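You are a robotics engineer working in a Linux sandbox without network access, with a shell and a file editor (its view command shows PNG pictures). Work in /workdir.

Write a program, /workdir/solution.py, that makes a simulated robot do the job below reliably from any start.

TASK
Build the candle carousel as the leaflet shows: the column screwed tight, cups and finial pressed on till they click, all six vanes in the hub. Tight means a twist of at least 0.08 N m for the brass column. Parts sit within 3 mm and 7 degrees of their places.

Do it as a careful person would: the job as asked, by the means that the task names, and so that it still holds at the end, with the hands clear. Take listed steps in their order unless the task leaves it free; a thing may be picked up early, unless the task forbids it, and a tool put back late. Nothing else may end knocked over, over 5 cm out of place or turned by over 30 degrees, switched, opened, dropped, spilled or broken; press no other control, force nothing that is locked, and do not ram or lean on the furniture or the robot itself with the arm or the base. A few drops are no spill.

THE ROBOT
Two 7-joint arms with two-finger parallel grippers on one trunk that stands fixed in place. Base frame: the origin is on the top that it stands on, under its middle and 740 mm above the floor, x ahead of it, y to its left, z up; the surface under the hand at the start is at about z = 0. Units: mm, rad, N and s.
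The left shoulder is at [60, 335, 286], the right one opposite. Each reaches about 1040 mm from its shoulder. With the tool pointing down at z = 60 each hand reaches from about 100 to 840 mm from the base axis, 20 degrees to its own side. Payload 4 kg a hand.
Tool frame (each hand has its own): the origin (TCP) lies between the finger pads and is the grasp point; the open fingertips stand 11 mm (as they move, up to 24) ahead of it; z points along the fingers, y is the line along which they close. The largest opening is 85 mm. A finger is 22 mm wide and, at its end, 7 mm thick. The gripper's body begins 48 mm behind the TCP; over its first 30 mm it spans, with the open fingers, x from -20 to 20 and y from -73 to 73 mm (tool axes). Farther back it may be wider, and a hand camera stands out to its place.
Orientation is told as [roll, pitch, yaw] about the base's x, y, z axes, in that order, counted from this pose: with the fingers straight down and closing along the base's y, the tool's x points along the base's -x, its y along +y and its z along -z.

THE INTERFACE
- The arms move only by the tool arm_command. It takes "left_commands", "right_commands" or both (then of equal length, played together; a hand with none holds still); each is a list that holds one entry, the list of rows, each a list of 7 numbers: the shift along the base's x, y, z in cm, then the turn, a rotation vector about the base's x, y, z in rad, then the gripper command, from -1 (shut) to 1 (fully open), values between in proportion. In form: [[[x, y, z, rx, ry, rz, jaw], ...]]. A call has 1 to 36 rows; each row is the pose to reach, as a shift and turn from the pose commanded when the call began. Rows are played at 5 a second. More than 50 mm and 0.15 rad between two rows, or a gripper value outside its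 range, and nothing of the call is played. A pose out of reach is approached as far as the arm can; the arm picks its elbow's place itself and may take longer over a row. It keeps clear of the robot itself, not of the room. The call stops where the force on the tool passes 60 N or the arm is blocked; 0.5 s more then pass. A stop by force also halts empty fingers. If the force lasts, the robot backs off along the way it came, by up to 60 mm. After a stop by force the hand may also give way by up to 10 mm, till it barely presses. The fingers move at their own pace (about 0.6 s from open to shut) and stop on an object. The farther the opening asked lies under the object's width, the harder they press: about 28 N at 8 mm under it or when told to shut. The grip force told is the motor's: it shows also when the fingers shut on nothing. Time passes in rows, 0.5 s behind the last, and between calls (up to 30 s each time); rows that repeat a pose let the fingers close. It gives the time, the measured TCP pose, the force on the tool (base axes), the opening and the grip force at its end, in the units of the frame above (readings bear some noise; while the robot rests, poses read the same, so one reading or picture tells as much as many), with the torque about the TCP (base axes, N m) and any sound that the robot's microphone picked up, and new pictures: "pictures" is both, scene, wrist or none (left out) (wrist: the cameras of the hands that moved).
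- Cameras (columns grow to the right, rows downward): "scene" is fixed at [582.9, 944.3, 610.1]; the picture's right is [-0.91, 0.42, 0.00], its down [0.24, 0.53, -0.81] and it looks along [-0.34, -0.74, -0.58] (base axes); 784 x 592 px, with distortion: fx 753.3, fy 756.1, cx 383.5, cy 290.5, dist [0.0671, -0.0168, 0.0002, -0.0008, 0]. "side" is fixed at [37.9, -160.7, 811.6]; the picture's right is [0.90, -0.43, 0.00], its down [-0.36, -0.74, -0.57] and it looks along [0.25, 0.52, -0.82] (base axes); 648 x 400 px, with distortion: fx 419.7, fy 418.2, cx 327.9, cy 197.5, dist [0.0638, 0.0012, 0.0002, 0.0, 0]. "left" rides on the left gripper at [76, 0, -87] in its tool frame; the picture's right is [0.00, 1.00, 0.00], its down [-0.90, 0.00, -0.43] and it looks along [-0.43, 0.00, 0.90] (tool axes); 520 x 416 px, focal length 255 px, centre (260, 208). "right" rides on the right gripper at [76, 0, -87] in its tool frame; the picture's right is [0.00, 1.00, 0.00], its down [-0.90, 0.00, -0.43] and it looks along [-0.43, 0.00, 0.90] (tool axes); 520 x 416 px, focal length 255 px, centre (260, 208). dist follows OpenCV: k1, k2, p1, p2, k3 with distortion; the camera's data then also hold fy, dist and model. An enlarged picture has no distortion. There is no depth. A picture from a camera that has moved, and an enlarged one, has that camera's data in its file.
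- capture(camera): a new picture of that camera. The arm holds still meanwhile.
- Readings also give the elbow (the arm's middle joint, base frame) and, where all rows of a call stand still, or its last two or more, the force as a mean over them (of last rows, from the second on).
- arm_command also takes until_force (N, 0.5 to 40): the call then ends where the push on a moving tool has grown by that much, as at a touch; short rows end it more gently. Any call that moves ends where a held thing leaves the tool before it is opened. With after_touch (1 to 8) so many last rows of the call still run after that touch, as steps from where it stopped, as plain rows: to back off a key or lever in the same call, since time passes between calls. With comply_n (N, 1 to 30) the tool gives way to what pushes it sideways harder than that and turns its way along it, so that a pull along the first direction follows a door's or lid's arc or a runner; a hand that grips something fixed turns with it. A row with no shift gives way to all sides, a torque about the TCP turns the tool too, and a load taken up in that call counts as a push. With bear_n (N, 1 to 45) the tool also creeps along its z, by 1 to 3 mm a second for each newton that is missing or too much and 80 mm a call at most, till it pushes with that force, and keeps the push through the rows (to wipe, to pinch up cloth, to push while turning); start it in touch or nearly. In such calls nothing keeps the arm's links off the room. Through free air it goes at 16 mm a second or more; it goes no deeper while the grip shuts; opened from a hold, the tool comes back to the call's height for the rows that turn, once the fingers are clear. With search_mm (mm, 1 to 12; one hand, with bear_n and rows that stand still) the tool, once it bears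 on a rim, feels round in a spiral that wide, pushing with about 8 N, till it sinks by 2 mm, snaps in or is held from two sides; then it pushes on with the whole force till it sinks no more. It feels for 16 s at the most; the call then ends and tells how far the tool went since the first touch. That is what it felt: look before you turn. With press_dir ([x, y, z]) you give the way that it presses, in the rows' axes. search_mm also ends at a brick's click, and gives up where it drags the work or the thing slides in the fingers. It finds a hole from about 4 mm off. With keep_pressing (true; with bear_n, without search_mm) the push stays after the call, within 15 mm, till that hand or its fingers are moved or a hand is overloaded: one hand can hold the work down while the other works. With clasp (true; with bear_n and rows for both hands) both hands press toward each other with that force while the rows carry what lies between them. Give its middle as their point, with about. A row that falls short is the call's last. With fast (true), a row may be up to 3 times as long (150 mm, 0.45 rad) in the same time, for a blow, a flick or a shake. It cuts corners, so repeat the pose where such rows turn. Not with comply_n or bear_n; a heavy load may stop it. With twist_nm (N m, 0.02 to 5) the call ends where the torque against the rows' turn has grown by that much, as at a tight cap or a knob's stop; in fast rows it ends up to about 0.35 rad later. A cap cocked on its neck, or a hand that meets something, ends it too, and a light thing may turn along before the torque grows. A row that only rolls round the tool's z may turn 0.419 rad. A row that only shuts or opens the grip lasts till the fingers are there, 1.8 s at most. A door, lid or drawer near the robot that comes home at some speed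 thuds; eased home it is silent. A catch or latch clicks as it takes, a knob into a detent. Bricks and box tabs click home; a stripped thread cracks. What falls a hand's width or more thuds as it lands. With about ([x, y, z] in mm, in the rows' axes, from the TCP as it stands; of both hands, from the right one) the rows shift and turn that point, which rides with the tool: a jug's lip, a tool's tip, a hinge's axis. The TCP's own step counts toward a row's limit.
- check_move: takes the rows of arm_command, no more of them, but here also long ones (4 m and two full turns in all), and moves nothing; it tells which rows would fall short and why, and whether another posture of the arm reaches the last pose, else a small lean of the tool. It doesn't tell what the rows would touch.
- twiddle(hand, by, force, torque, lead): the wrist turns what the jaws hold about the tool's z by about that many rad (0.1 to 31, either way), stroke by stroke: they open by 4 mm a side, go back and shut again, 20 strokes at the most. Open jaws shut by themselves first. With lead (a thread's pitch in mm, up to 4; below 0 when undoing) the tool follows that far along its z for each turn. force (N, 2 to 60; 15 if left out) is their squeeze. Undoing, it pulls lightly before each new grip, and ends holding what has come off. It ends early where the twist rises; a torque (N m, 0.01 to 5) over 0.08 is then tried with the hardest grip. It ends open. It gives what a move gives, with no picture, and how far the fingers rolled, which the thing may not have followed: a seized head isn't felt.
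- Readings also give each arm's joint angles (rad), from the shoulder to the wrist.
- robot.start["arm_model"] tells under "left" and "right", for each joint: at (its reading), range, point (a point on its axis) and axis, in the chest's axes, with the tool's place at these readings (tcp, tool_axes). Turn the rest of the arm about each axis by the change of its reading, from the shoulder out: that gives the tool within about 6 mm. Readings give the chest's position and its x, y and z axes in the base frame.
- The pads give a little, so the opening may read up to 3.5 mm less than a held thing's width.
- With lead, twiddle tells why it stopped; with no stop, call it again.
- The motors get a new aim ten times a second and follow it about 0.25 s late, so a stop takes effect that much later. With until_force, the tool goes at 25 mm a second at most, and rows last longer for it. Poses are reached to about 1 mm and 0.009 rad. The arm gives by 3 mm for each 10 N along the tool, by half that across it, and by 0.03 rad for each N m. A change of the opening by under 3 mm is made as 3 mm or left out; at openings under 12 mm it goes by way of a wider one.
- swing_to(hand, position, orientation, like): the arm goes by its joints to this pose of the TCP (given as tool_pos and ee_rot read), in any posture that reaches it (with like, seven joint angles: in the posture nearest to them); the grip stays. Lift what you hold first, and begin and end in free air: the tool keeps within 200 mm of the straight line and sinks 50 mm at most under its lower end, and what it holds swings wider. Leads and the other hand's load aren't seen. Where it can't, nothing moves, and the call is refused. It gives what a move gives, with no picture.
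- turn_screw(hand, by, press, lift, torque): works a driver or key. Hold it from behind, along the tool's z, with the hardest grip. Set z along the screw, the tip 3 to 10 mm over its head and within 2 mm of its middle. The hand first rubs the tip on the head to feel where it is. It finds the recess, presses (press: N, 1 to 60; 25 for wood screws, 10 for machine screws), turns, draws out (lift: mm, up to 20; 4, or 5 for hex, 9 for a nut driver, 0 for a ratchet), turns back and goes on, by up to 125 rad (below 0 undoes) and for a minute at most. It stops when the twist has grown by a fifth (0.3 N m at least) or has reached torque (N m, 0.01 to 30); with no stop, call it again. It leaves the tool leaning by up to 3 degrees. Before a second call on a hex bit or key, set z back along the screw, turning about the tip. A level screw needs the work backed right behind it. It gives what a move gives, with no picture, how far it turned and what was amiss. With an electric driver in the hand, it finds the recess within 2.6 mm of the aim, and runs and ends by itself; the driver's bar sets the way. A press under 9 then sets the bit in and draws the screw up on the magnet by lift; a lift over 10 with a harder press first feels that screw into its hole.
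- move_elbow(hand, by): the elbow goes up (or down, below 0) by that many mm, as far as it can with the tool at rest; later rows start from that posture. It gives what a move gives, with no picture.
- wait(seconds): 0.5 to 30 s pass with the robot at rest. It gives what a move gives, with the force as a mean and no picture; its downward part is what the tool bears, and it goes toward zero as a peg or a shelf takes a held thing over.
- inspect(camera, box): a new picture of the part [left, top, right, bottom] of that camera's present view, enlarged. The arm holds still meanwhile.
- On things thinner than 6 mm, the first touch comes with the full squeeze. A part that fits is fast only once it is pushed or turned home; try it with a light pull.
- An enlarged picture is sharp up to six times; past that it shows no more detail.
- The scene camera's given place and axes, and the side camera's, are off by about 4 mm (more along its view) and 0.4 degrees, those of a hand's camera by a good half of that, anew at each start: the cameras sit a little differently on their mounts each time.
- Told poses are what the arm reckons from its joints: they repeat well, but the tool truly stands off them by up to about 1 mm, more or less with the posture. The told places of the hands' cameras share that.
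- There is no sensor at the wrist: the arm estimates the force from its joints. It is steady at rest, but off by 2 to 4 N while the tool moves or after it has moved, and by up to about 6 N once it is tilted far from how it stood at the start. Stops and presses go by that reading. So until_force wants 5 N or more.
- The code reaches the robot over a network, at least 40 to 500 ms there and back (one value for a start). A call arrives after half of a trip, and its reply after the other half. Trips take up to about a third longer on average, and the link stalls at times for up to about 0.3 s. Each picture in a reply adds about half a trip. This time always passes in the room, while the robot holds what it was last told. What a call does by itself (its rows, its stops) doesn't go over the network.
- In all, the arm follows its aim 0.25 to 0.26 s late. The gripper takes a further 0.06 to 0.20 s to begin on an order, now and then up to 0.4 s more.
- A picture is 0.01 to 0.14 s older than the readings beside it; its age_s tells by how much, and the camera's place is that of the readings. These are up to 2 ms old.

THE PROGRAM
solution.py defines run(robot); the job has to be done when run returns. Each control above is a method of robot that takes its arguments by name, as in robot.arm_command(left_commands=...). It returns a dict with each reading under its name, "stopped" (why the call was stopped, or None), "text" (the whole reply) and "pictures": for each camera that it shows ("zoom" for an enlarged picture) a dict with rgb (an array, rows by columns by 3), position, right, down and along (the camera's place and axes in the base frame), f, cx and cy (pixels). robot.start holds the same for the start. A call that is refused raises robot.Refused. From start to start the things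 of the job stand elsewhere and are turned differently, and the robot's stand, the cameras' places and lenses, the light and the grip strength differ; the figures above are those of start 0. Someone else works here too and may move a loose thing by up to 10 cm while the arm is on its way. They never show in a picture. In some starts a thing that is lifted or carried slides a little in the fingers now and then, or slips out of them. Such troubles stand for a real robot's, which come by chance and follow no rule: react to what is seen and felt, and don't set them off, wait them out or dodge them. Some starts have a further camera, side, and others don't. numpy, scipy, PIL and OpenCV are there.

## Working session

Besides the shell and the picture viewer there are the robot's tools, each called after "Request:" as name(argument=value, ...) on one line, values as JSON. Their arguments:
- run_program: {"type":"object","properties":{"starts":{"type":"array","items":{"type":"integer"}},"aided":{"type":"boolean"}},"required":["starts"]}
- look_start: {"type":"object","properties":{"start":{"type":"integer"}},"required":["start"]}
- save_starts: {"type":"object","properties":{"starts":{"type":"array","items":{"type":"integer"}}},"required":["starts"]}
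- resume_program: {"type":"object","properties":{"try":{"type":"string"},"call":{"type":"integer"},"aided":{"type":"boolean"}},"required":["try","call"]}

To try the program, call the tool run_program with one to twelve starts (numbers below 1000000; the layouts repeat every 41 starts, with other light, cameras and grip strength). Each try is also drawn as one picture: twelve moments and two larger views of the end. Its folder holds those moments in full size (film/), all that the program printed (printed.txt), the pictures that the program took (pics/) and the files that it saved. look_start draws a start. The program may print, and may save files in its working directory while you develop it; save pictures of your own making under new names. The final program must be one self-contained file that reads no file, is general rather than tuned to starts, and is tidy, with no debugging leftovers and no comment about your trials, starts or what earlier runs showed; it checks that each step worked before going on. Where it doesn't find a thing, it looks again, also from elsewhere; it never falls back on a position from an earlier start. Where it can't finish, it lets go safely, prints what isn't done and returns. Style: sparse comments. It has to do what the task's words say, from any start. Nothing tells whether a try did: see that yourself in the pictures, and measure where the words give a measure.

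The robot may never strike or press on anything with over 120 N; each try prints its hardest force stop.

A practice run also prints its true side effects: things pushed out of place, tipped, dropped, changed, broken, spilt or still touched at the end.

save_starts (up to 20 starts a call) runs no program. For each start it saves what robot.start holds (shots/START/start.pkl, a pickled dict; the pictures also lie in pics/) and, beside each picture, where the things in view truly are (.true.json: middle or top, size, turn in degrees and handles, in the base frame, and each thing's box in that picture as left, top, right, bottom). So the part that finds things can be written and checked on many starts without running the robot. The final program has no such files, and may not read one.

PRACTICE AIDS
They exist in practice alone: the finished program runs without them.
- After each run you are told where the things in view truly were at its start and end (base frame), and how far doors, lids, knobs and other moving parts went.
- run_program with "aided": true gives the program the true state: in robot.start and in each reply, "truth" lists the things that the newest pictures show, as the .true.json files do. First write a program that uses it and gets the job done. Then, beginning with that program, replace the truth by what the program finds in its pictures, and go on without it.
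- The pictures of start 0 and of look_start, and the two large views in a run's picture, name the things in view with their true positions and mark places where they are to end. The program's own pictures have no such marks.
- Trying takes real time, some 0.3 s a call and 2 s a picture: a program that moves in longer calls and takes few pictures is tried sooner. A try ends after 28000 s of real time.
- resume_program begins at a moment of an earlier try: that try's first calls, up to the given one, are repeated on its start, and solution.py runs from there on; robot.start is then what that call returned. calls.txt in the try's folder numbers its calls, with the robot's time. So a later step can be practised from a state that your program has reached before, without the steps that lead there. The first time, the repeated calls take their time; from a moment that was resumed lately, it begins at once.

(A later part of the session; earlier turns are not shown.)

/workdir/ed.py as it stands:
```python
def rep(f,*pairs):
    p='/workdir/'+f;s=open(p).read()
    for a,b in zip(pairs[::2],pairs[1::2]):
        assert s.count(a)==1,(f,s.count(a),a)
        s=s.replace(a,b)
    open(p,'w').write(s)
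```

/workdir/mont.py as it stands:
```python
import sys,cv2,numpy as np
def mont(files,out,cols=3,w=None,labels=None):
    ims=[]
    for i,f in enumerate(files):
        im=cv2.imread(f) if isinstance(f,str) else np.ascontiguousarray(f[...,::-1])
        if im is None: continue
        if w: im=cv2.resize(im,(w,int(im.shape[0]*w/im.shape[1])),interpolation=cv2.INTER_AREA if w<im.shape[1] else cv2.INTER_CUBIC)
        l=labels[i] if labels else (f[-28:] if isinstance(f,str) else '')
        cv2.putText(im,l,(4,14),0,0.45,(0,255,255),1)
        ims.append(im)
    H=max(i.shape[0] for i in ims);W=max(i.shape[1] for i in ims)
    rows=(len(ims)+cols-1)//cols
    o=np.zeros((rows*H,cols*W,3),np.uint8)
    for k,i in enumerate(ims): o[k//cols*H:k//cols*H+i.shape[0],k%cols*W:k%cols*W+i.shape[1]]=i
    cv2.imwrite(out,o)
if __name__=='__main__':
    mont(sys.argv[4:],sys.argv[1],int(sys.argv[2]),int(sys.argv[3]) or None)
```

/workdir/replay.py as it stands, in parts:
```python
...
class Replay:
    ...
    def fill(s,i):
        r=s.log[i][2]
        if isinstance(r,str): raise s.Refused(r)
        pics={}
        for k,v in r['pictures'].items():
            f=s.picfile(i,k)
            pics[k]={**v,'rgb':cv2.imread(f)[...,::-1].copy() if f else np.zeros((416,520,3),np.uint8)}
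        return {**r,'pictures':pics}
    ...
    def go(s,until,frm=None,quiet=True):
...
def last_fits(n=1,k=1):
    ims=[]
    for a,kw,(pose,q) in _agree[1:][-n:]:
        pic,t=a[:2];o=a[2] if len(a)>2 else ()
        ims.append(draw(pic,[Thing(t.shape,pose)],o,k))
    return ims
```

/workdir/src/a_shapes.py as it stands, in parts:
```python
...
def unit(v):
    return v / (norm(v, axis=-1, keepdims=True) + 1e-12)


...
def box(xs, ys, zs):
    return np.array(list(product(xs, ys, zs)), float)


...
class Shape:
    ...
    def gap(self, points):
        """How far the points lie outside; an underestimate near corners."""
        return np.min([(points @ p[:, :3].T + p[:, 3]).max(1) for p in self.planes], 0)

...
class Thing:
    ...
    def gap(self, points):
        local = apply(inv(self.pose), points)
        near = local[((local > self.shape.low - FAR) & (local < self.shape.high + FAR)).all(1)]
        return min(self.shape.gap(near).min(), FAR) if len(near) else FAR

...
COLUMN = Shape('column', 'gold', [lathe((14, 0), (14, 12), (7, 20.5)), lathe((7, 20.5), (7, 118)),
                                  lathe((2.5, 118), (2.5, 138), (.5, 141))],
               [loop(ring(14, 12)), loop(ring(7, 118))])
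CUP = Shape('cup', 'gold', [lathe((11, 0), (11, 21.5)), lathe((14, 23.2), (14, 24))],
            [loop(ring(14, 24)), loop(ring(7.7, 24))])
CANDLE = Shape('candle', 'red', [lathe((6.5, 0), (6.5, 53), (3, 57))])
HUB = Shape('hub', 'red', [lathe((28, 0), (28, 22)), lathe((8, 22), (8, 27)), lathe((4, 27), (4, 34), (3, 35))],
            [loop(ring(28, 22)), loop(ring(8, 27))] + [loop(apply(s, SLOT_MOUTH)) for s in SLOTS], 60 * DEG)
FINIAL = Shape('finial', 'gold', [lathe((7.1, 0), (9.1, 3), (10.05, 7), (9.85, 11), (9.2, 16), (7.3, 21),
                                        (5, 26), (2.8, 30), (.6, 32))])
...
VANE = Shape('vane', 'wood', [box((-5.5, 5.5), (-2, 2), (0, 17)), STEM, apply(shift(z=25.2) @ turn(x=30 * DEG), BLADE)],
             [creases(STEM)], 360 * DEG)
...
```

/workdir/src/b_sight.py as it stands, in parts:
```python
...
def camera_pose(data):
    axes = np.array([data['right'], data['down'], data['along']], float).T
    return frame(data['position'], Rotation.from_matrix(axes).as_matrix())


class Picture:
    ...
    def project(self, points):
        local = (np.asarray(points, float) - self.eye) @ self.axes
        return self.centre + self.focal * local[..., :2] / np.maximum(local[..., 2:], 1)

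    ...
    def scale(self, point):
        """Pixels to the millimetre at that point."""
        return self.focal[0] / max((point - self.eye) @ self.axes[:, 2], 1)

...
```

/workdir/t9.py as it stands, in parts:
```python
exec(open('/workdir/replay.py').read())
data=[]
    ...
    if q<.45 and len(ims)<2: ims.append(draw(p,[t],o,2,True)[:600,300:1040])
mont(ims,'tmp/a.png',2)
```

View /workdir/runs/017_start1/film.png

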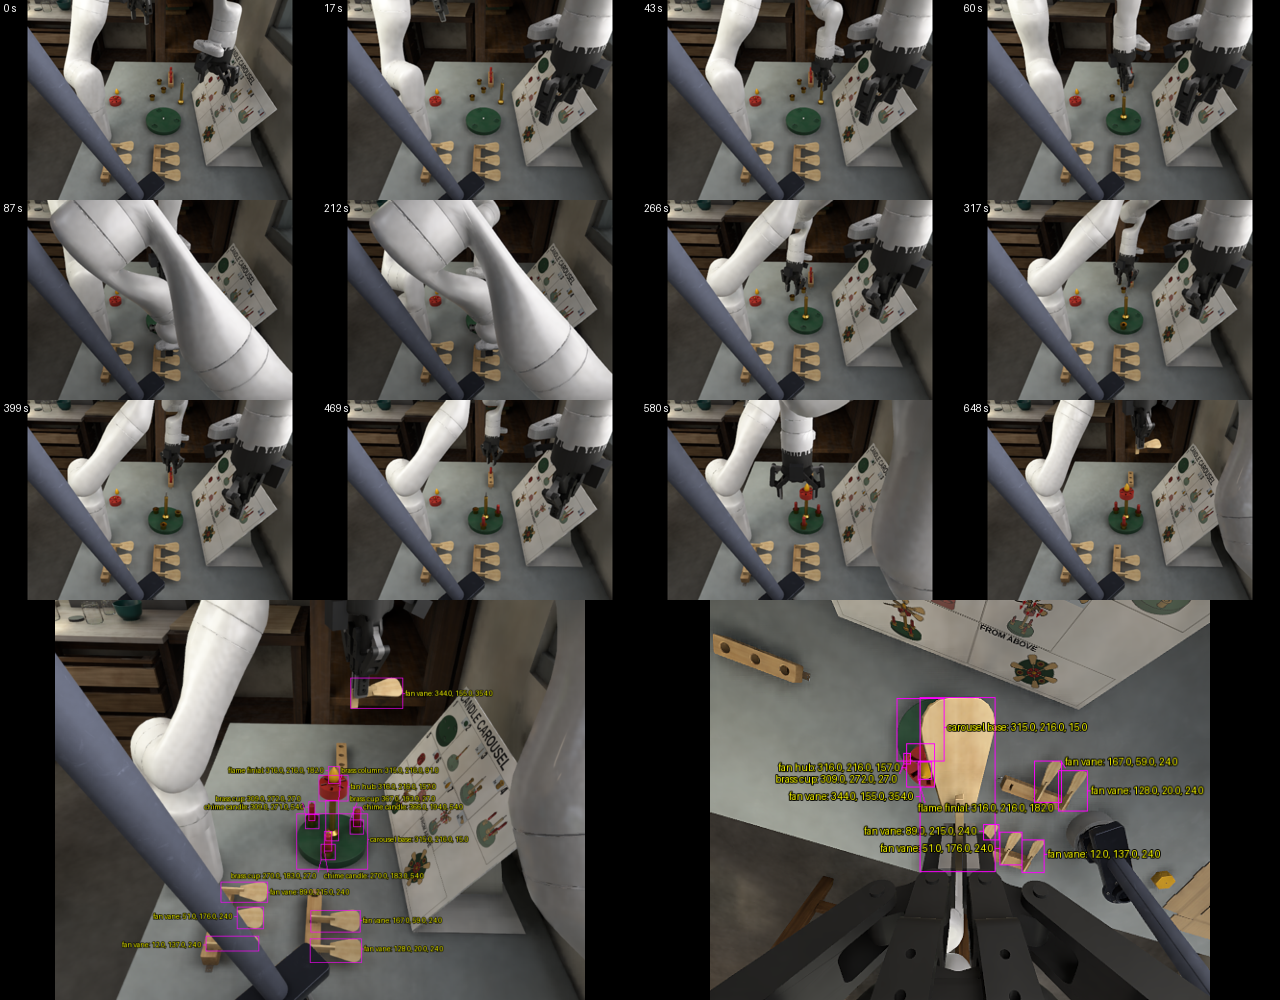

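```bash
cd /workdir
cat > t11.py <<'EOF'
exec(open('/workdir/replay.py').read())
R=Replay('017_start2');c=[]
for i,(n,kw,r) in enumerate(R.log):
    if i>394 and n=='inspect':
        for t in r.get('truth',[]):
            if 'vane' in t['name'] and t['centre'][2]<15:
                b=t['box']
                if b[0]>2 and b[1]>2 and b[2]<517 and b[3]<413: c.append(((b[2]-b[0])*(b[3]-b[1]),i,t))
c.sort(key=lambda x:-x[0]);print(c[0][2]);ims=[];eyes=[]
for a,i,t in c:
    d=R.fill(i)['pictures']['zoom']
    if all(norm(np.subtract(d['position'],e))>20 for e in eyes): eyes.append(d['position']);ims.append(d['rgb'])
mont(ims[:3],'tmp/a.png',3)
for sh in (VANE,CUP,HUB,FINIAL,COLUMN,CANDLE):
    g=box(*[np.arange(a+.25,b,.5) for a,b in zip(sh.low,sh.high)]);g=g[np.concatenate([sh.gap(p) for p in np.array_split(g,40)])<0];com=g.mean(0)
    H=ConvexHull(sh.corners);out={}
    rng=np.random.default_rng(0)
    for d in unit(rng.normal(size=(300,3))):
        st=.05
        for k in range(400):
            v=(sh.corners-com);h=v@d;p=v[h.argmax()];d=unit(d-st*unit(p-(p@d)*d));st*=.988
        key=tuple((d*10).round()) if sh is VANE else round(d[2]*10);out.setdefault(key,[]).append((*d,((sh.corners-com)@d).max(),((sh.corners-sh.middle)@d).max()))
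    print(sh.name,com)
    for k,v in out.items(): print('  ',len(v),np.round(np.median(v,0)*[100,100,100,1,1],1))
EOF
python t11.py
```

```text
Traceback (most recent call last):
  File "/workdir/t11.py", line 7, in <module>
    b=t['box']
      ~^^^^^^^
KeyError: 'box'
```

View /workdir/tmp/a.png

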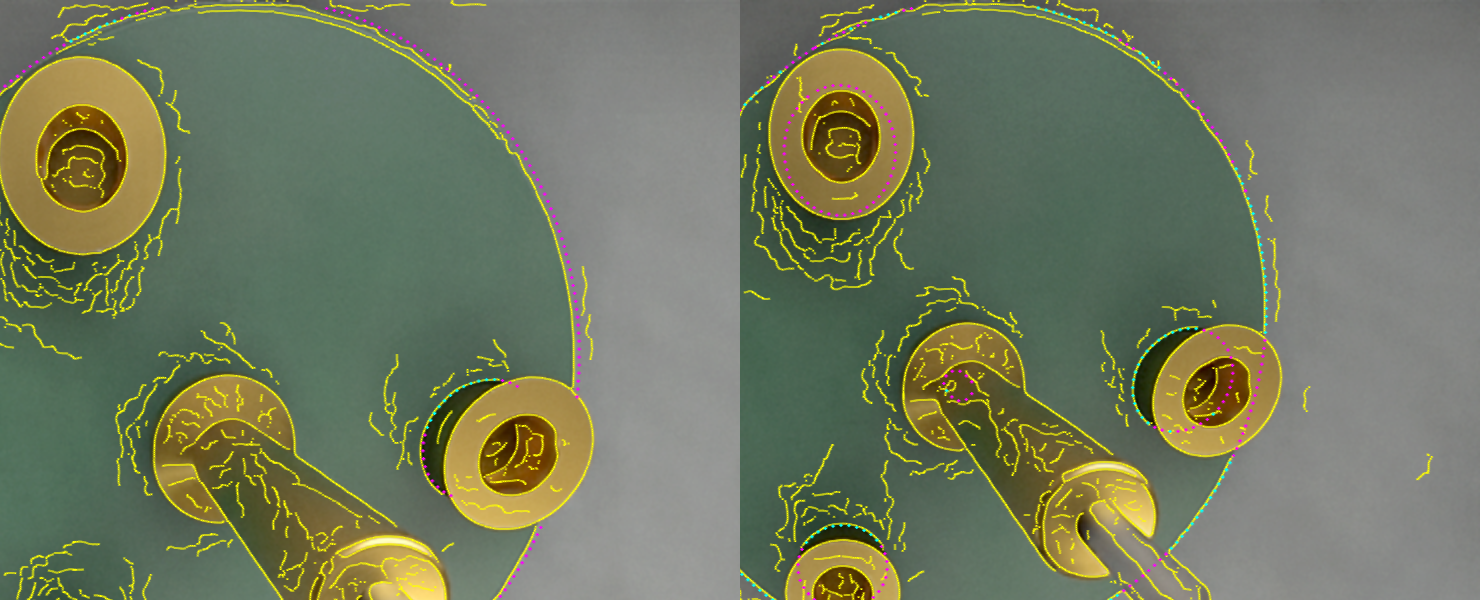

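```bash
cd /workdir && python - <<'EOF'
from ed import rep
rep('t11.py',"""                b=t['box']
""","""                p=Picture(R.fill(i)['pictures']['zoom']);u=p.project(t['centre']);h=45*p.scale(np.array(t['centre']));b=[*(u-h),*(u+h)]
""")
EOF
python t11.py
```

```text
{'name': 'fan vane', 'centre': [195.0, 192.0, 10.0], 'size': [84.0, 32.0, 35.0], 'yaw': -47.0, 'tilt': 90, 'foot_top_z': [-14.0, 34.0]}
vane [31.7 -0.1 22.8]
   63 [  0.  -73.1  68.2   7.6  11.4]
   4 [ 16.7  75.7 -63.1  11.7   7.4]
   51 [-19.3 -98.1   0.    9.   10. ]
   57 [-19.3  98.1  -0.    9.3  10.1]
   3 [ 24.7  61.  -75.3  12.    6.7]
   21 [ -0.  -17.   98.6   9.4  14.7]
   2 [-12.2  48.2  86.7  13.5  18.7]
   1 [  5.1 -66.5 -74.5  16.9  12.7]
   1 [ 20.4 -17.6 -96.3  16.9  10.8]
   2 [-8.7 26.6 96.  12.6 18.2]
   1 [-5.5  8.4 99.5 11.4 17. ]
   1 [-19.2  95.9  20.9  11.1  13. ]
   2 [-15.3  68.8  70.9  13.7  18.1]
   13 [ 27.7  52.3 -80.6  12.3   6.6]
   6 [ 26.2  56.9 -78.   12.1   6.6]
   7 [ -3.3  94.6 -32.2  10.6   8.9]
   2 [ -2.8 -79.5  60.5   8.1  11.6]
   1 [-15.   98.5  -9.1   9.7   9.8]
   1 [-10.9 -94.6 -30.5  12.8  11.8]
   6 [ -1.6  93.5 -35.4  10.7   8.7]
   1 [-16.2  74.7  64.5  13.5  17.7]
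   8 [ 20.5  69.6 -68.8  11.8   7.1]
   2 [ -5.9 -88.5 -46.2  14.4  12.3]
   9 [ 23.3  64.  -73.2  11.9   6.8]
   4 [  9.6  84.3 -52.9  11.3   7.9]
   2 [-19.3  97.3  12.3  10.4  11.8]
   1 [-18.3  90.1  39.3  12.3  15.2]
   1 [ 25.3   6.5 -96.5  15.6   9.2]
   2 [-14.5 -96.6  21.2   9.2  11.1]
   1 [ -4.1  95.1 -30.7  10.5   9. ]
   2 [-14.   59.7  79.   13.7  18.6]
   2 [-16.2 -97.9 -12.2  10.6  10.9]
   1 [  6.3  87.5 -47.9  11.1   8.2]
   2 [-10.4 -92.4  36.8   9.   11.6]
   1 [ -6.8  96.5 -25.5  10.4   9.2]
   1 [ 11.9 -48.8 -86.5  17.6  12.4]
   1 [ -3.4 -84.2 -53.8  15.1  12.5]
   1 [-17.7 -98.1   7.3   9.1  10.5]
   1 [ -9.9  97.6 -19.2  10.2   9.5]
   1 [-12.9 -95.3  27.6   9.1  11.3]
   1 [ -8.1 -91.5 -39.5  13.7  12.1]
   1 [ 29.   42.7 -85.7  12.8   6.8]
   1 [ -7.9 -88.9  45.2   8.8  11.7]
   1 [-17.6  85.8  48.2  12.8  16.1]
   1 [-100.    -0.     0.    37.2   41.9]
   1 [ 15.   78.  -60.7  11.6   7.5]
   1 [-13.1  53.9  83.2  13.7  18.7]
   1 [-3.9 -0.5 99.9 10.7 16.2]
   1 [-2.  -8.3 99.6 10.1 15.6]
   1 [  0.8 -75.8 -65.3  16.1  12.6]
   1 [  0.  -64.4  76.5   8.2  12.4]
cup [-0.   0.  11.6]
   54 [ -0.   -0.  100.   12.4  12. ]
   210 [-20.2   7.8 -12.8  12.4  12.4]
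   36 [   0.    -0.  -100.    11.6   12. ]
hub [-0.  -0.  11.4]
   103 [ 4.7 -7.  88.7 22.3 16.9]
   92 [   0.     0.  -100.    11.4   17.5]
   105 [-20.1  15.1  -0.   28.   28. ]
finial [ 0.   0.  12.1]
   281 [-16.3   8.2  12.8   9.6   9.1]
   19 [   0.    -0.  -100.    12.1   16. ]
column [ 0.  -0.  45.7]
   294 [-17.3  -0.    6.6  11.7  10.1]
   6 [   0.     0.  -100.    45.7   70.5]
candle [ 0.   0.  27.6]
   296 [-9.8 -4.1  0.   6.5  6.5]
   4 [   0.     0.  -100.    27.6   28.5]
```

View /workdir/tmp/a.png

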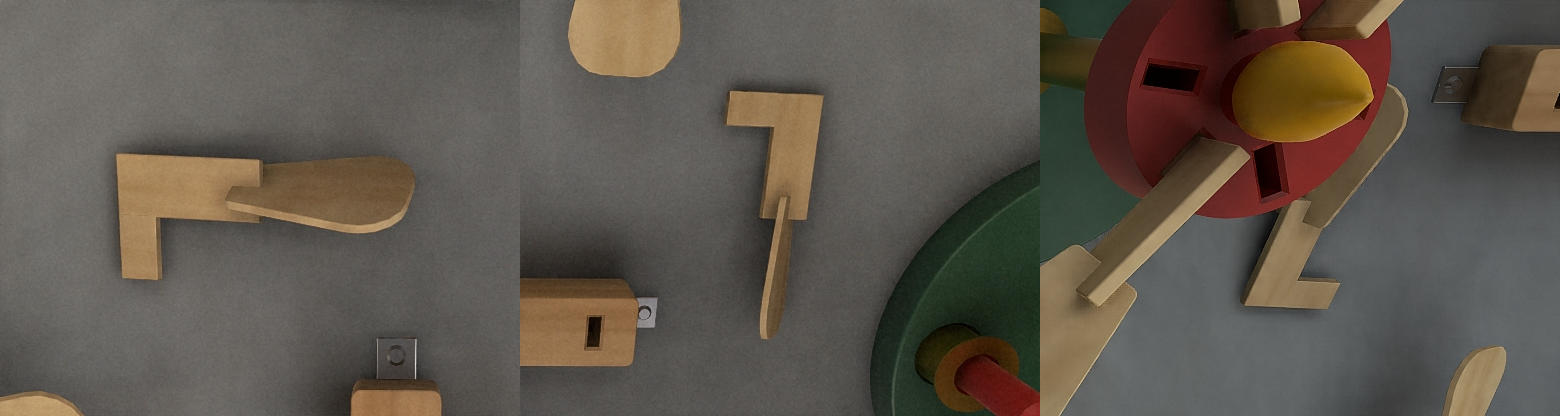

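```bash
cd /workdir; wc -l src/*; cat src/a_shapes.py src/b_sight.py
```

```text
  251 src/a_shapes.py
  258 src/b_sight.py
  155 src/c_arm.py
  217 src/d_bench.py
  351 src/e_job.py
 1232 total
"""Builds the candle carousel: column, cups, candles, hub, finial, vanes.

Every part is a union of convex pieces. The same model serves to find the part by its
colour, to measure it by its edges, and to keep the hands clear of it. Units: mm, rad, N.
"""
from collections import namedtuple
from functools import cached_property, lru_cache
from itertools import product, takewhile

import cv2
import numpy as np
from numpy.linalg import inv, norm
from scipy.ndimage import map_coordinates
from scipy.spatial import ConvexHull, cKDTree
from scipy.spatial.transform import Rotation

DEG = np.pi / 180
UP = np.array([0., 0., 1.])
FAR = 25
WORKSPACE = np.array([[-150, -150], [800, 800]])


# ---------------------------------------------------------------- poses

def frame(origin=(0, 0, 0), axes=np.eye(3)):
    T = np.eye(4)
    T[:3, :3], T[:3, 3] = axes, origin
    return T


def shift(x=0, y=0, z=0):
    return frame((x, y, z))


def turn(x=0, y=0, z=0):
    return frame(axes=Rotation.from_rotvec([x, y, z]).as_matrix())


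def apply(T, points):
    return np.asarray(points, float) @ T[:3, :3].T + T[:3, 3]


def unit(v):
    return v / (norm(v, axis=-1, keepdims=True) + 1e-12)


def wrap(angle, period=2 * np.pi):
    return (angle + period / 2) % period - period / 2


def bearing(v):
    return np.arctan2(v[1], v[0])


def tilt(T):
    return np.arccos(np.clip(T[2, 2], -1, 1))


def apart(A, B):
    return norm(A[:2, 3] - B[:2, 3])


def between(a, b):
    """The shortest rotation vector that takes direction a to direction b."""
    axis = np.cross(a, b)
    return unit(axis) * np.arctan2(norm(axis), a @ b)


def upright(T):
    return shift(*T[:3, 3]) @ turn(*between(T[:3, 2], UP)) @ frame(axes=T[:3, :3])


def on_table(T):
    return shift(*T[:2, 3]) @ turn(z=bearing(T[:3, 0]))


FINGERS_DOWN = turn(y=np.pi)


# ---------------------------------------------------------------- shapes

def ring(radius, z, count=None):
    a = np.linspace(0, 2 * np.pi, count or int(11 * np.sqrt(radius)) + 4, endpoint=False)
    return np.c_[radius * np.cos(a), radius * np.sin(a), np.full(len(a), z)]


def lathe(*profile):
    count = len(ring(max(r for r, _ in profile), 0))
    return np.vstack([ring(r, z, count) for r, z in profile])


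def box(xs, ys, zs):
    return np.array(list(product(xs, ys, zs)), float)


def loop(points):
    points = np.asarray(points, float)
    return np.stack([points, np.roll(points, -1, 0)], 1)


def creases(corners):
    """The twelve edges of a box."""
    return np.array([corners[[i, i | bit]] for i in range(8) for bit in (1, 2, 4) if not i & bit])


def along(segments, lengths, step):
    """Evenly spaced points on segments, and the segment that each lies on."""
    ends = np.cumsum(lengths)
    s = np.arange(step / 2, ends[-1], step)
    k = np.searchsorted(ends, s)
    t = ((ends[k] - s) / lengths[k])[:, None]
    return segments[k, 0] * t + segments[k, 1] * (1 - t), k


class Shape:
    """Convex pieces, and the lines that show on them besides their outlines."""

    def __init__(self, name, colour, pieces, lines=(), period=0):
        self.name, self.colour, self.pieces, self.period = name, colour, pieces, period
        self.lines = np.concatenate([np.zeros((0, 2, 3)), *lines])
        self.planes = [np.unique(ConvexHull(p).equations.round(4), axis=0) for p in pieces]
        self.corners = np.vstack(pieces)
        self.low, self.high = self.corners.min(0), self.corners.max(0)
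        self.middle = (self.low + self.high) / 2
        self.size = norm(self.corners - self.middle, axis=1).max()

    def gap(self, points):
        """How far the points lie outside; an underestimate near corners."""
        return np.min([(points @ p[:, :3].T + p[:, 3]).max(1) for p in self.planes], 0)

    @lru_cache(None)
    def skin(self):
        step = max(3, self.size / 11)
        grid = box(*[np.linspace(a, b, int((b - a) / step) + 2) for a, b in zip(self.low, self.high)])
        gap = self.gap(grid)
        outline = self.corners[np.unique((self.corners / 3).round(), axis=0, return_index=True)[1]]
        for piece in self.pieces:
            edges = piece[ConvexHull(piece).simplices[:, :2]]
            outline = np.vstack([outline, along(edges, norm(edges[:, 0] - edges[:, 1], axis=1), step)[0]])
        points = np.vstack([outline, grid[(gap < .1) & (gap > -step)]])
        return points[np.unique((points / step).round(), axis=0, return_index=True)[1]]

    @lru_cache(None)
    def above(self, z):
        return Shape(self.name, self.colour, [np.maximum(p, (-np.inf, -np.inf, z)) for p in self.pieces])

    def hides(self, points, eye):
        hidden = np.zeros(len(points), bool)
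        points = points + 1.8 * unit(eye - points)
        for planes in self.planes:
            height = points @ planes[:, :3].T + planes[:, 3] + .3
            rate = (eye - points) @ planes[:, :3].T + 1e-9
            cross = -height / rate
            enter = np.where(rate < 0, cross, 0).max(1)
            leave = np.where(rate > 0, cross, 1).min(1)
            hidden |= np.maximum(enter, 0) < leave
        return hidden


class Thing:
    """A shape at a pose, with the parts that have been fitted to it."""

    def __init__(self, shape, pose):
        self.shape, self.pose, self.fitted = shape, pose, []

    @property
    def middle(self):
        return apply(self.pose, self.shape.middle)

    def corners(self):
        return apply(self.pose, self.shape.corners)

    def skin(self):
        return apply(self.pose, self.shape.skin())

    def gap(self, points):
        local = apply(inv(self.pose), points)
        near = local[((local > self.shape.low - FAR) & (local < self.shape.high + FAR)).all(1)]
        return min(self.shape.gap(near).min(), FAR) if len(near) else FAR

    def family(self):
        return [self] + [member for part in self.fitted for member in part.family()]

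    def whole(self):
        """The thing and its fitted parts as one shape."""
        parts = [(inv(self.pose) @ member.pose, member.shape) for member in self.family()]
        return Thing(Shape(self.shape.name, self.shape.colour, [apply(T, p) for T, s in parts for p in s.pieces],
                           [apply(T, s.lines) for T, s in parts], self.shape.period), self.pose)

    def move_to(self, pose):
        change = pose @ inv(self.pose)
        for member in self.family():
            member.pose = change @ member.pose


SOCKETS = [turn(z=k * 120 * DEG) @ shift(56.1, 0, 15) for k in range(3)]
SLOTS = [turn(z=k * 60 * DEG) @ shift(19, 0, 5) for k in range(6)]
SLOT_MOUTH = [(-6.75, -3.2, 17), (6.75, -3.2, 17), (6.75, 3.2, 17), (-6.75, 3.2, 17)]

BASE = Shape('base', 'green', [lathe((74.9, 0), (74.9, 19), (74.5, 19.9)), lathe((2.85, 20), (2.85, 30))],
             [loop(apply(s, ring(12.2, 4.9))) for s in SOCKETS], 120 * DEG)
COLUMN = Shape('column', 'gold', [lathe((14, 0), (14, 12), (7, 20.5)), lathe((7, 20.5), (7, 118)),
                                  lathe((2.5, 118), (2.5, 138), (.5, 141))],
               [loop(ring(14, 12)), loop(ring(7, 118))])
CUP = Shape('cup', 'gold', [lathe((11, 0), (11, 21.5)), lathe((14, 23.2), (14, 24))],
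            [loop(ring(14, 24)), loop(ring(7.7, 24))])
CANDLE = Shape('candle', 'red', [lathe((6.5, 0), (6.5, 53), (3, 57))])
HUB = Shape('hub', 'red', [lathe((28, 0), (28, 22)), lathe((8, 22), (8, 27)), lathe((4, 27), (4, 34), (3, 35))],
            [loop(ring(28, 22)), loop(ring(8, 27))] + [loop(apply(s, SLOT_MOUTH)) for s in SLOTS], 60 * DEG)
FINIAL = Shape('finial', 'gold', [lathe((7.1, 0), (9.1, 3), (10.05, 7), (9.85, 11), (9.2, 16), (7.3, 21),
                                        (5, 26), (2.8, 30), (.6, 32))])
STEM = box((-5.5, 36), (-2, 2), (17, 32))
BLADE = np.vstack([ring(r, z, n) + (x, side * y, 0) for r, n, x, y in ((2, 8, 30, 7.55), (12.5, 32, 65.8, 5.1))
                   for side in (1, -1) for z in (-1, 1)])
VANE = Shape('vane', 'wood', [box((-5.5, 5.5), (-2, 2), (0, 17)), STEM, apply(shift(z=25.2) @ turn(x=30 * DEG), BLADE)],
             [creases(STEM)], 360 * DEG)
RACK = Shape('rack', None, [box((-14, 14), (-14, 14), (0, 20))])


def pad_tip(opening):
    """How far the fingertips stand ahead of the TCP."""
    return 24.2 + 57.15 * (np.sqrt(1 - (opening / 114.3 - .103) ** 2) - .9947)


def pad_sides(opening):
    """The light sides of the pads, which face the hand's camera."""
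    tip, half = pad_tip(opening), opening / 2
    return Shape('pads', None, [box((10.99, 11), (s * (half + 1.62), s * (half + 6.65)), (tip - 38.2, tip - 4.1))
                                for s in (1, -1)])


@lru_cache(None)
def fingers(opening):
    tip, half = pad_tip(opening), opening / 2
    pieces = [box((-20, 20), (-20, 20), (-75, -48))]
    for s in (1, -1):
        pad = [box((-w, w), (s * half, s * (half + 6.7)), (z,)) for w, z in ((11, tip - 38), (11, tip - 4), (7, tip))]
        back = [box((-8, 8), (s * (half + 6), s * (half + 13)), (tip - 6.5,)),
                box((-14, 14), (s * (half + 6), s * (half + 21)), (tip - 42,))]
        links = [box((-20, 20), (s * (half + 3), s * (half + 30)), (tip - 47, tip - 42)),
                 box((-20, 20), (s * 5, s * (65 + half / 5)), (-75, -60))]
        pieces += [np.vstack(part) for part in (pad, back, links)]
    return Shape('fingers', None, pieces)


@lru_cache(None)
def hand(opening):
    body = [box((-32, 32), (-50, 50), (-100, -72)), box((-56, 42), (-42, 42), (-150, -85)),
            box((40, 98), (-16, 16), (-120, -83)), box((-50, 80), (-50, 50), (-175, -145)),
            box((-55, 55), (-55, 55), (-330, -175))]
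    return Shape('hand', None, fingers(opening).pieces + body)


# ---------------------------------------------------------------- pictures

# hue, its spread, and the saturation from which a pixel counts in full
COLOURS = {'green': (148, 40, .12), 'red': (3, 20, .45), 'gold': (47, 16, .5), 'wood': (36, 14, .26)}


def camera_pose(data):
    axes = np.array([data['right'], data['down'], data['along']], float).T
    return frame(data['position'], Rotation.from_matrix(axes).as_matrix())


class Picture:
    def __init__(self, data, pose=None):
        self.rgb = np.asarray(data['rgb'], np.float32)
        pose = camera_pose(data) if pose is None else pose
        self.eye, self.axes = pose[:3, 3], pose[:3, :3]
        self.focal = np.array([data['f'], data.get('fy', data['f'])], float)
        self.centre = np.array([data['cx'], data['cy']], float) - .5
        self.extent = np.array(self.rgb.shape[1::-1])
        if np.any(data.get('dist', 0)):
            K = frame(axes=np.diag([*self.focal, 1]))[:3, :3]
            K[:2, 2] = self.centre
            self.rgb = cv2.undistort(self.rgb, K, np.asarray(data['dist'], float))
        self.cover = []

    def project(self, points):
        local = (np.asarray(points, float) - self.eye) @ self.axes
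        return self.centre + self.focal * local[..., :2] / np.maximum(local[..., 2:], 1)

    def rays(self, pixels):
        flat = (np.asarray(pixels, float) - self.centre) / self.focal
        return np.concatenate([flat, np.ones_like(flat[..., :1])], -1) @ self.axes.T

    def at_height(self, pixels, z):
        rays = self.rays(pixels)
        return self.eye + rays * (z - self.eye[2]) / np.minimum(rays[..., 2:], -1e-3)

    def scale(self, point):
        """Pixels to the millimetre at that point."""
        return self.focal[0] / max((point - self.eye) @ self.axes[:, 2], 1)

    def reach(self, thing, mm):
        """How many pixels an edge may be off; more on a large thing."""
        return max(1.5, round(mm * max(1, thing.shape.size / 55) * self.scale(thing.middle), 1))

    def shows(self, points, others=(), margin=3):
        pixels = self.project(points)
        seen = ((pixels > margin) & (pixels < self.extent - 1 - margin)).all(1)
        for thing in [*self.cover, *others]:
            back = inv(thing.pose)
            seen[seen] = ~thing.shape.hides(apply(back, points[seen]), apply(back, self.eye))
        return seen

    @cached_property
    def edgels(self):
        """Edge points to a fraction of a pixel, in a tree over place and direction."""
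        smooth = cv2.GaussianBlur(self.rgb, (0, 0), 1.3)
        gx, gy = (cv2.Sobel(smooth, cv2.CV_32F, *order, scale=1 / 8) for order in ((1, 0), (0, 1)))
        xx, xy, yy = (gx * gx).sum(2), (gx * gy).sum(2), (gy * gy).sum(2)
        angle = np.arctan2(2 * xy, xx - yy) / 2
        strength = np.sqrt((xx + yy + np.hypot(2 * xy, xx - yy)) / 2)
        strength /= np.sqrt(cv2.GaussianBlur(self.rgb.mean(2), (0, 0), 12) + 15)
        level = strength * 200 / max(np.percentile(strength, 35), 1e-2)
        dx, dy = (np.clip(level * part(angle), -3e4, 3e4).astype(np.int16) for part in (np.cos, np.sin))
        rows, cols = np.nonzero(cv2.Canny(dx, dy, 440, 760, L2gradient=True))
        a = angle[rows, cols]
        normals, places = np.c_[np.cos(a), np.sin(a)], np.c_[cols, rows].astype(float)
        back, here, ahead = (map_coordinates(strength, (places + k * normals).T[::-1], order=1) for k in (-1, 0, 1))
        places += normals * np.clip((back - ahead) / np.minimum(2 * (back - 2 * here + ahead), -1e-9), -1, 1)[:, None]
        return places, np.c_[np.cos(2 * a), np.sin(2 * a)]

    @lru_cache(8)
    def tree(self, reach):
        places, senses = self.edgels
        return cKDTree(np.c_[places / reach, senses * 1.4])

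    def match(self, pixels, normals, reach):
        """How well edges of the right direction lie within reach (0 to 1), and which."""
        senses = np.stack([normals[..., 0] ** 2 - normals[..., 1] ** 2, 2 * normals.prod(-1)], -1)
        senses = np.broadcast_to(senses, pixels.shape)
        miss, index = self.tree(reach).query(np.concatenate([pixels / reach, senses * 1.4], -1),
                                             distance_upper_bound=1)
        return 1 - np.minimum(miss, 1) ** 2, index

    @cached_property
    def tones(self):
        """Hue in degrees and saturation, against the grey of the table."""
        logs = np.log(cv2.GaussianBlur(self.rgb, (0, 0), .7) + 8)
        red, blue = logs[..., 0] - logs[..., 1], logs[..., 2] - logs[..., 1]
        chroma = red - blue / 2 - .866j * blue
        grey = np.append(chroma[abs(chroma) < .14], 0)
        chroma -= np.median(grey.real) + 1j * np.median(grey.imag)
        return np.angle(chroma, deg=True), abs(chroma)

    @lru_cache(8)
    def colour(self, name):
        hue, saturation = self.tones
        middle, width, faint = COLOURS[name]
        near = np.clip((width - abs(wrap(hue - middle, 360))) / (.35 * width), 0, 1)
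        return (near * np.clip(2 * saturation / faint - 1, 0, 1)).astype(np.float32)

    def silhouette(self, things, corner=(0, 0), size=None):
        mask = np.zeros(self.extent[::-1] if size is None else (size, size), np.uint8)
        for thing in things:
            for _, rim in self.outlines(thing):
                cv2.fillConvexPoly(mask, np.round((rim - corner) * 8).astype(np.int32), 1, shift=3)
        return mask

    def outlines(self, thing):
        for piece in thing.shape.pieces:
            pixels = self.project(apply(thing.pose, piece)).astype(np.float32)
            order = cv2.convexHull(pixels, returnPoints=False)[:, 0]
            yield piece[order], pixels[order]

    def edges(self, thing, others=(), step=4):
        """Points on the thing's visible edges, in its own frame, and their normals in the picture."""
        segments = np.concatenate([thing.shape.lines] + [loop(rim) for rim, _ in self.outlines(thing)])
        spans = np.diff(self.project(apply(thing.pose, segments)), axis=1)[:, 0]
        lengths = norm(spans, axis=1) + 1e-9
        points, k = along(segments, lengths, max(min(step, lengths.sum() / 150), lengths.sum() / 900))
        seen = self.shows(apply(thing.pose, points), [thing, *others])
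        return points[seen], unit(spans[k][seen])[:, ::-1] * [1, -1]


def nudge(pose, change):
    return pose @ shift(*change[:3]) @ turn(*change[3:])


def agreement(picture, thing, others=()):
    """The share of the thing's edges that the picture bears out."""
    points, normals = picture.edges(thing, others)
    fit, _ = picture.match(picture.project(apply(thing.pose, points)), normals, picture.reach(thing, .6))
    return fit.sum() / (len(points) + 10)


def sweep(picture, thing, others, spread):
    """The best place on a grid in the thing's own axes."""
    points, normals = picture.edges(thing, others, 8)
    step = max(max(spread) / 8, .5)
    grid = box(*[np.arange(-int(s / step), int(s / step) + 1) * step for s in spread])
    keep = slice(None, None, len(points) // 150 + 1)
    pixels = picture.project(apply(thing.pose, points[keep] + grid[:, None]))
    reach = max(2, round(1.2 * step * picture.scale(thing.middle)))
    score = picture.match(pixels, normals[keep], reach)[0].sum(1) * (1 - .1 * norm(grid, axis=1) / (max(spread) + 1))
    return thing.pose @ shift(*grid[score.argmax()])


def refine(views, sigma, reaches=(1.6, 1.1, .8, .6, .6)):
    """The change of pose that lays the edges best; views holds (picture, thing, others)."""
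    change, sigma = np.zeros(6), np.maximum(sigma, 1e-5)
    steps = np.diag([.1] * 3 + [.002] * 3)
    for reach in reaches:
        rows, sides = [np.diag(1 / sigma)], [-change / sigma]
        for picture, thing, others in views:
            pose = nudge(thing.pose, change)
            points, normals = picture.edges(Thing(thing.shape, pose), others)
            scale = picture.scale(thing.middle)
            pixels = picture.project(apply(pose, points))
            fit, index = picture.match(pixels, normals, max(2, picture.reach(thing, reach)))
            points, normals, pixels, index, fit = (v[fit > 0] for v in (points, normals, pixels, index, fit))
            slopes = [((picture.project(apply(nudge(thing.pose, change + s), points)) - pixels) * normals).sum(1)
                      / s.sum() for s in steps]
            weight = fit / (.6 * scale) * np.sqrt(60 / max(len(fit), 60))
            rows.append(np.array(slopes).T * weight[:, None])
            sides.append(((picture.edgels[0][index] - pixels) * normals).sum(1) * weight)
        change += np.linalg.lstsq(np.vstack(rows), np.concatenate(sides), rcond=None)[0]
    return change


def measure(picture, thing, others=(), spread=(5, 5, 0), sigma=(5, 5, 0, 0, 0, .2), spin=False):
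    """The thing fitted to the picture from its present pose, and how well it agrees."""
    shape, sigma = thing.shape, np.array(sigma, float)
    sigma[5] *= bool(shape.period)
    found = Thing(shape, sweep(picture, thing, others, spread))
    if spin and shape.period:
        found.pose = nudge(found.pose, refine([(picture, found, others)], sigma * [1, 1, 1, 1, 1, 0], (1.6, 1)))
        turns = [Thing(shape, found.pose @ turn(z=a))
                 for a in np.arange(-shape.period / 2, shape.period / 2, 2 * DEG)]
        found = max(turns, key=lambda t: agreement(picture, t, others))
    found.pose = nudge(found.pose, refine([(picture, found, others)], sigma))
    return found.pose, agreement(picture, found, others)


def fill(picture, thing, others=()):
    """The share of the thing's visible area that has its colour."""
    area = picture.silhouette([thing]) > picture.silhouette([*picture.cover, *others])
    return picture.colour(thing.shape.colour)[area].sum() / (area.sum() + 1)


def sightings(picture, shape, rest, period, hidden):
    """Places where the picture has the silhouette of that shape in that resting pose, with scores."""
    colour = picture.colour(shape.colour) * (1 - hidden)
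    height = apply(rest, shape.middle)[2]
    centred = shift(*-apply(rest, shape.middle)[:2]) @ rest
    cell = int(np.clip(shape.size * picture.focal[0] / picture.eye[2] / 2, 8, 40))
    coarse = cv2.blur(colour, (cell, cell))[cell // 2::cell, cell // 2::cell]
    found = []
    for seed in np.argwhere(coarse > .15)[:, ::-1] * cell + cell // 2:
        ground = picture.at_height(seed, height)
        if not (WORKSPACE[0] < ground[:2]).all() or not (ground[:2] < WORKSPACE[1]).all():
            continue
        half = int(shape.size * picture.scale(ground) * 1.4) + 5
        size, span = 2 * half + 1, 2 * (half + cell // 2 + 1) + 1
        patch = cv2.getRectSubPix(colour + .25 * hidden, (span, span), tuple(map(float, seed)))
        best = (0,)
        for yaw in np.arange(0, period, 10 * DEG) if period else [0]:
            pose = shift(*ground[:2]) @ turn(z=yaw) @ centred
            inside = picture.silhouette([Thing(shape, pose)], seed - half, size).astype(np.float32)
            border = cv2.dilate(inside, np.ones((7, 7))) - inside
            scores = cv2.matchTemplate(patch, inside / (inside.sum() + 1) - border / (border.sum() + 1), cv2.TM_CCORR)
            _, score, _, place = cv2.minMaxLoc(scores)
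            if score > best[0]:
                moved = picture.at_height(seed + place - (span - size) / 2, height) - ground
                best = (score, Thing(shape, shift(*moved) @ pose))
        if best[0] > .4:
            found.append(best)
    distinct = []
    for score, thing in sorted(found, key=lambda f: -f[0]):
        if all(norm(thing.middle - other.middle) > min(12, shape.size) for _, other in distinct):
            distinct.append((score, thing))
    return distinct


def find_leaflet(first, second):
    """The leaning leaflet as a wedge, from print that two pictures share; None if there is too little."""
    sift, features = cv2.SIFT_create(contrastThreshold=.02), []
    for picture in (first, second):
        grey = cv2.normalize(picture.rgb.mean(2), None, 0, 255, cv2.NORM_MINMAX).astype(np.uint8)
        features.append(sift.detectAndCompute(grey, 1 - picture.silhouette(picture.cover)))
    (keys_a, codes_a), (keys_b, codes_b) = features
    if min(len(keys_a), len(keys_b)) < 10:
        return None
    pairs = cv2.BFMatcher(crossCheck=True).match(codes_a, codes_b)
    a = unit(first.rays([keys_a[p.queryIdx].pt for p in pairs]))
    b = unit(second.rays([keys_b[p.trainIdx].pt for p in pairs]))
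    across, step = np.cross(a, b), second.eye - first.eye
    depth = (np.cross(step, b) * across).sum(1) / ((across ** 2).sum(1) + 1e-9)
    points = first.eye + a * depth[:, None]
    points = points[(abs(unit(across) @ step) < 3) & (points[:, 2] > 10) & (points[:, 2] < 300)]
    best, random = points[:0], np.random.default_rng(0)
    for p, q, r in random.choice(points, (600, 3)) if len(points) else ():
        normal = unit(np.cross(q - p, r - p))
        on = points[abs((points - p) @ normal) < 4]
        if .15 < abs(normal[2]) < .7 and len(on) > len(best):
            best = on
    if len(best) < 12:
        return None
    middle = best.mean(0)
    normal = np.linalg.svd(best - middle)[2][2]
    normal *= np.sign(normal[2])
    slope = normal[2] / norm(normal[:2])
    pose = shift(*middle[:2]) @ turn(z=bearing(normal)) @ shift(middle[2] * slope)
    sides = apply(inv(pose), best)[:, 1]
    ends = sides.max() - 440, sides.min() + 440
    wedge = [(x, y, z) for x, z in ((2, 0), (2 - 300 * slope, 300), (-300 * slope - 60, 0)) for y in ends]
    return Thing(Shape('leaflet', None, [np.array(wedge)]), pose)
```

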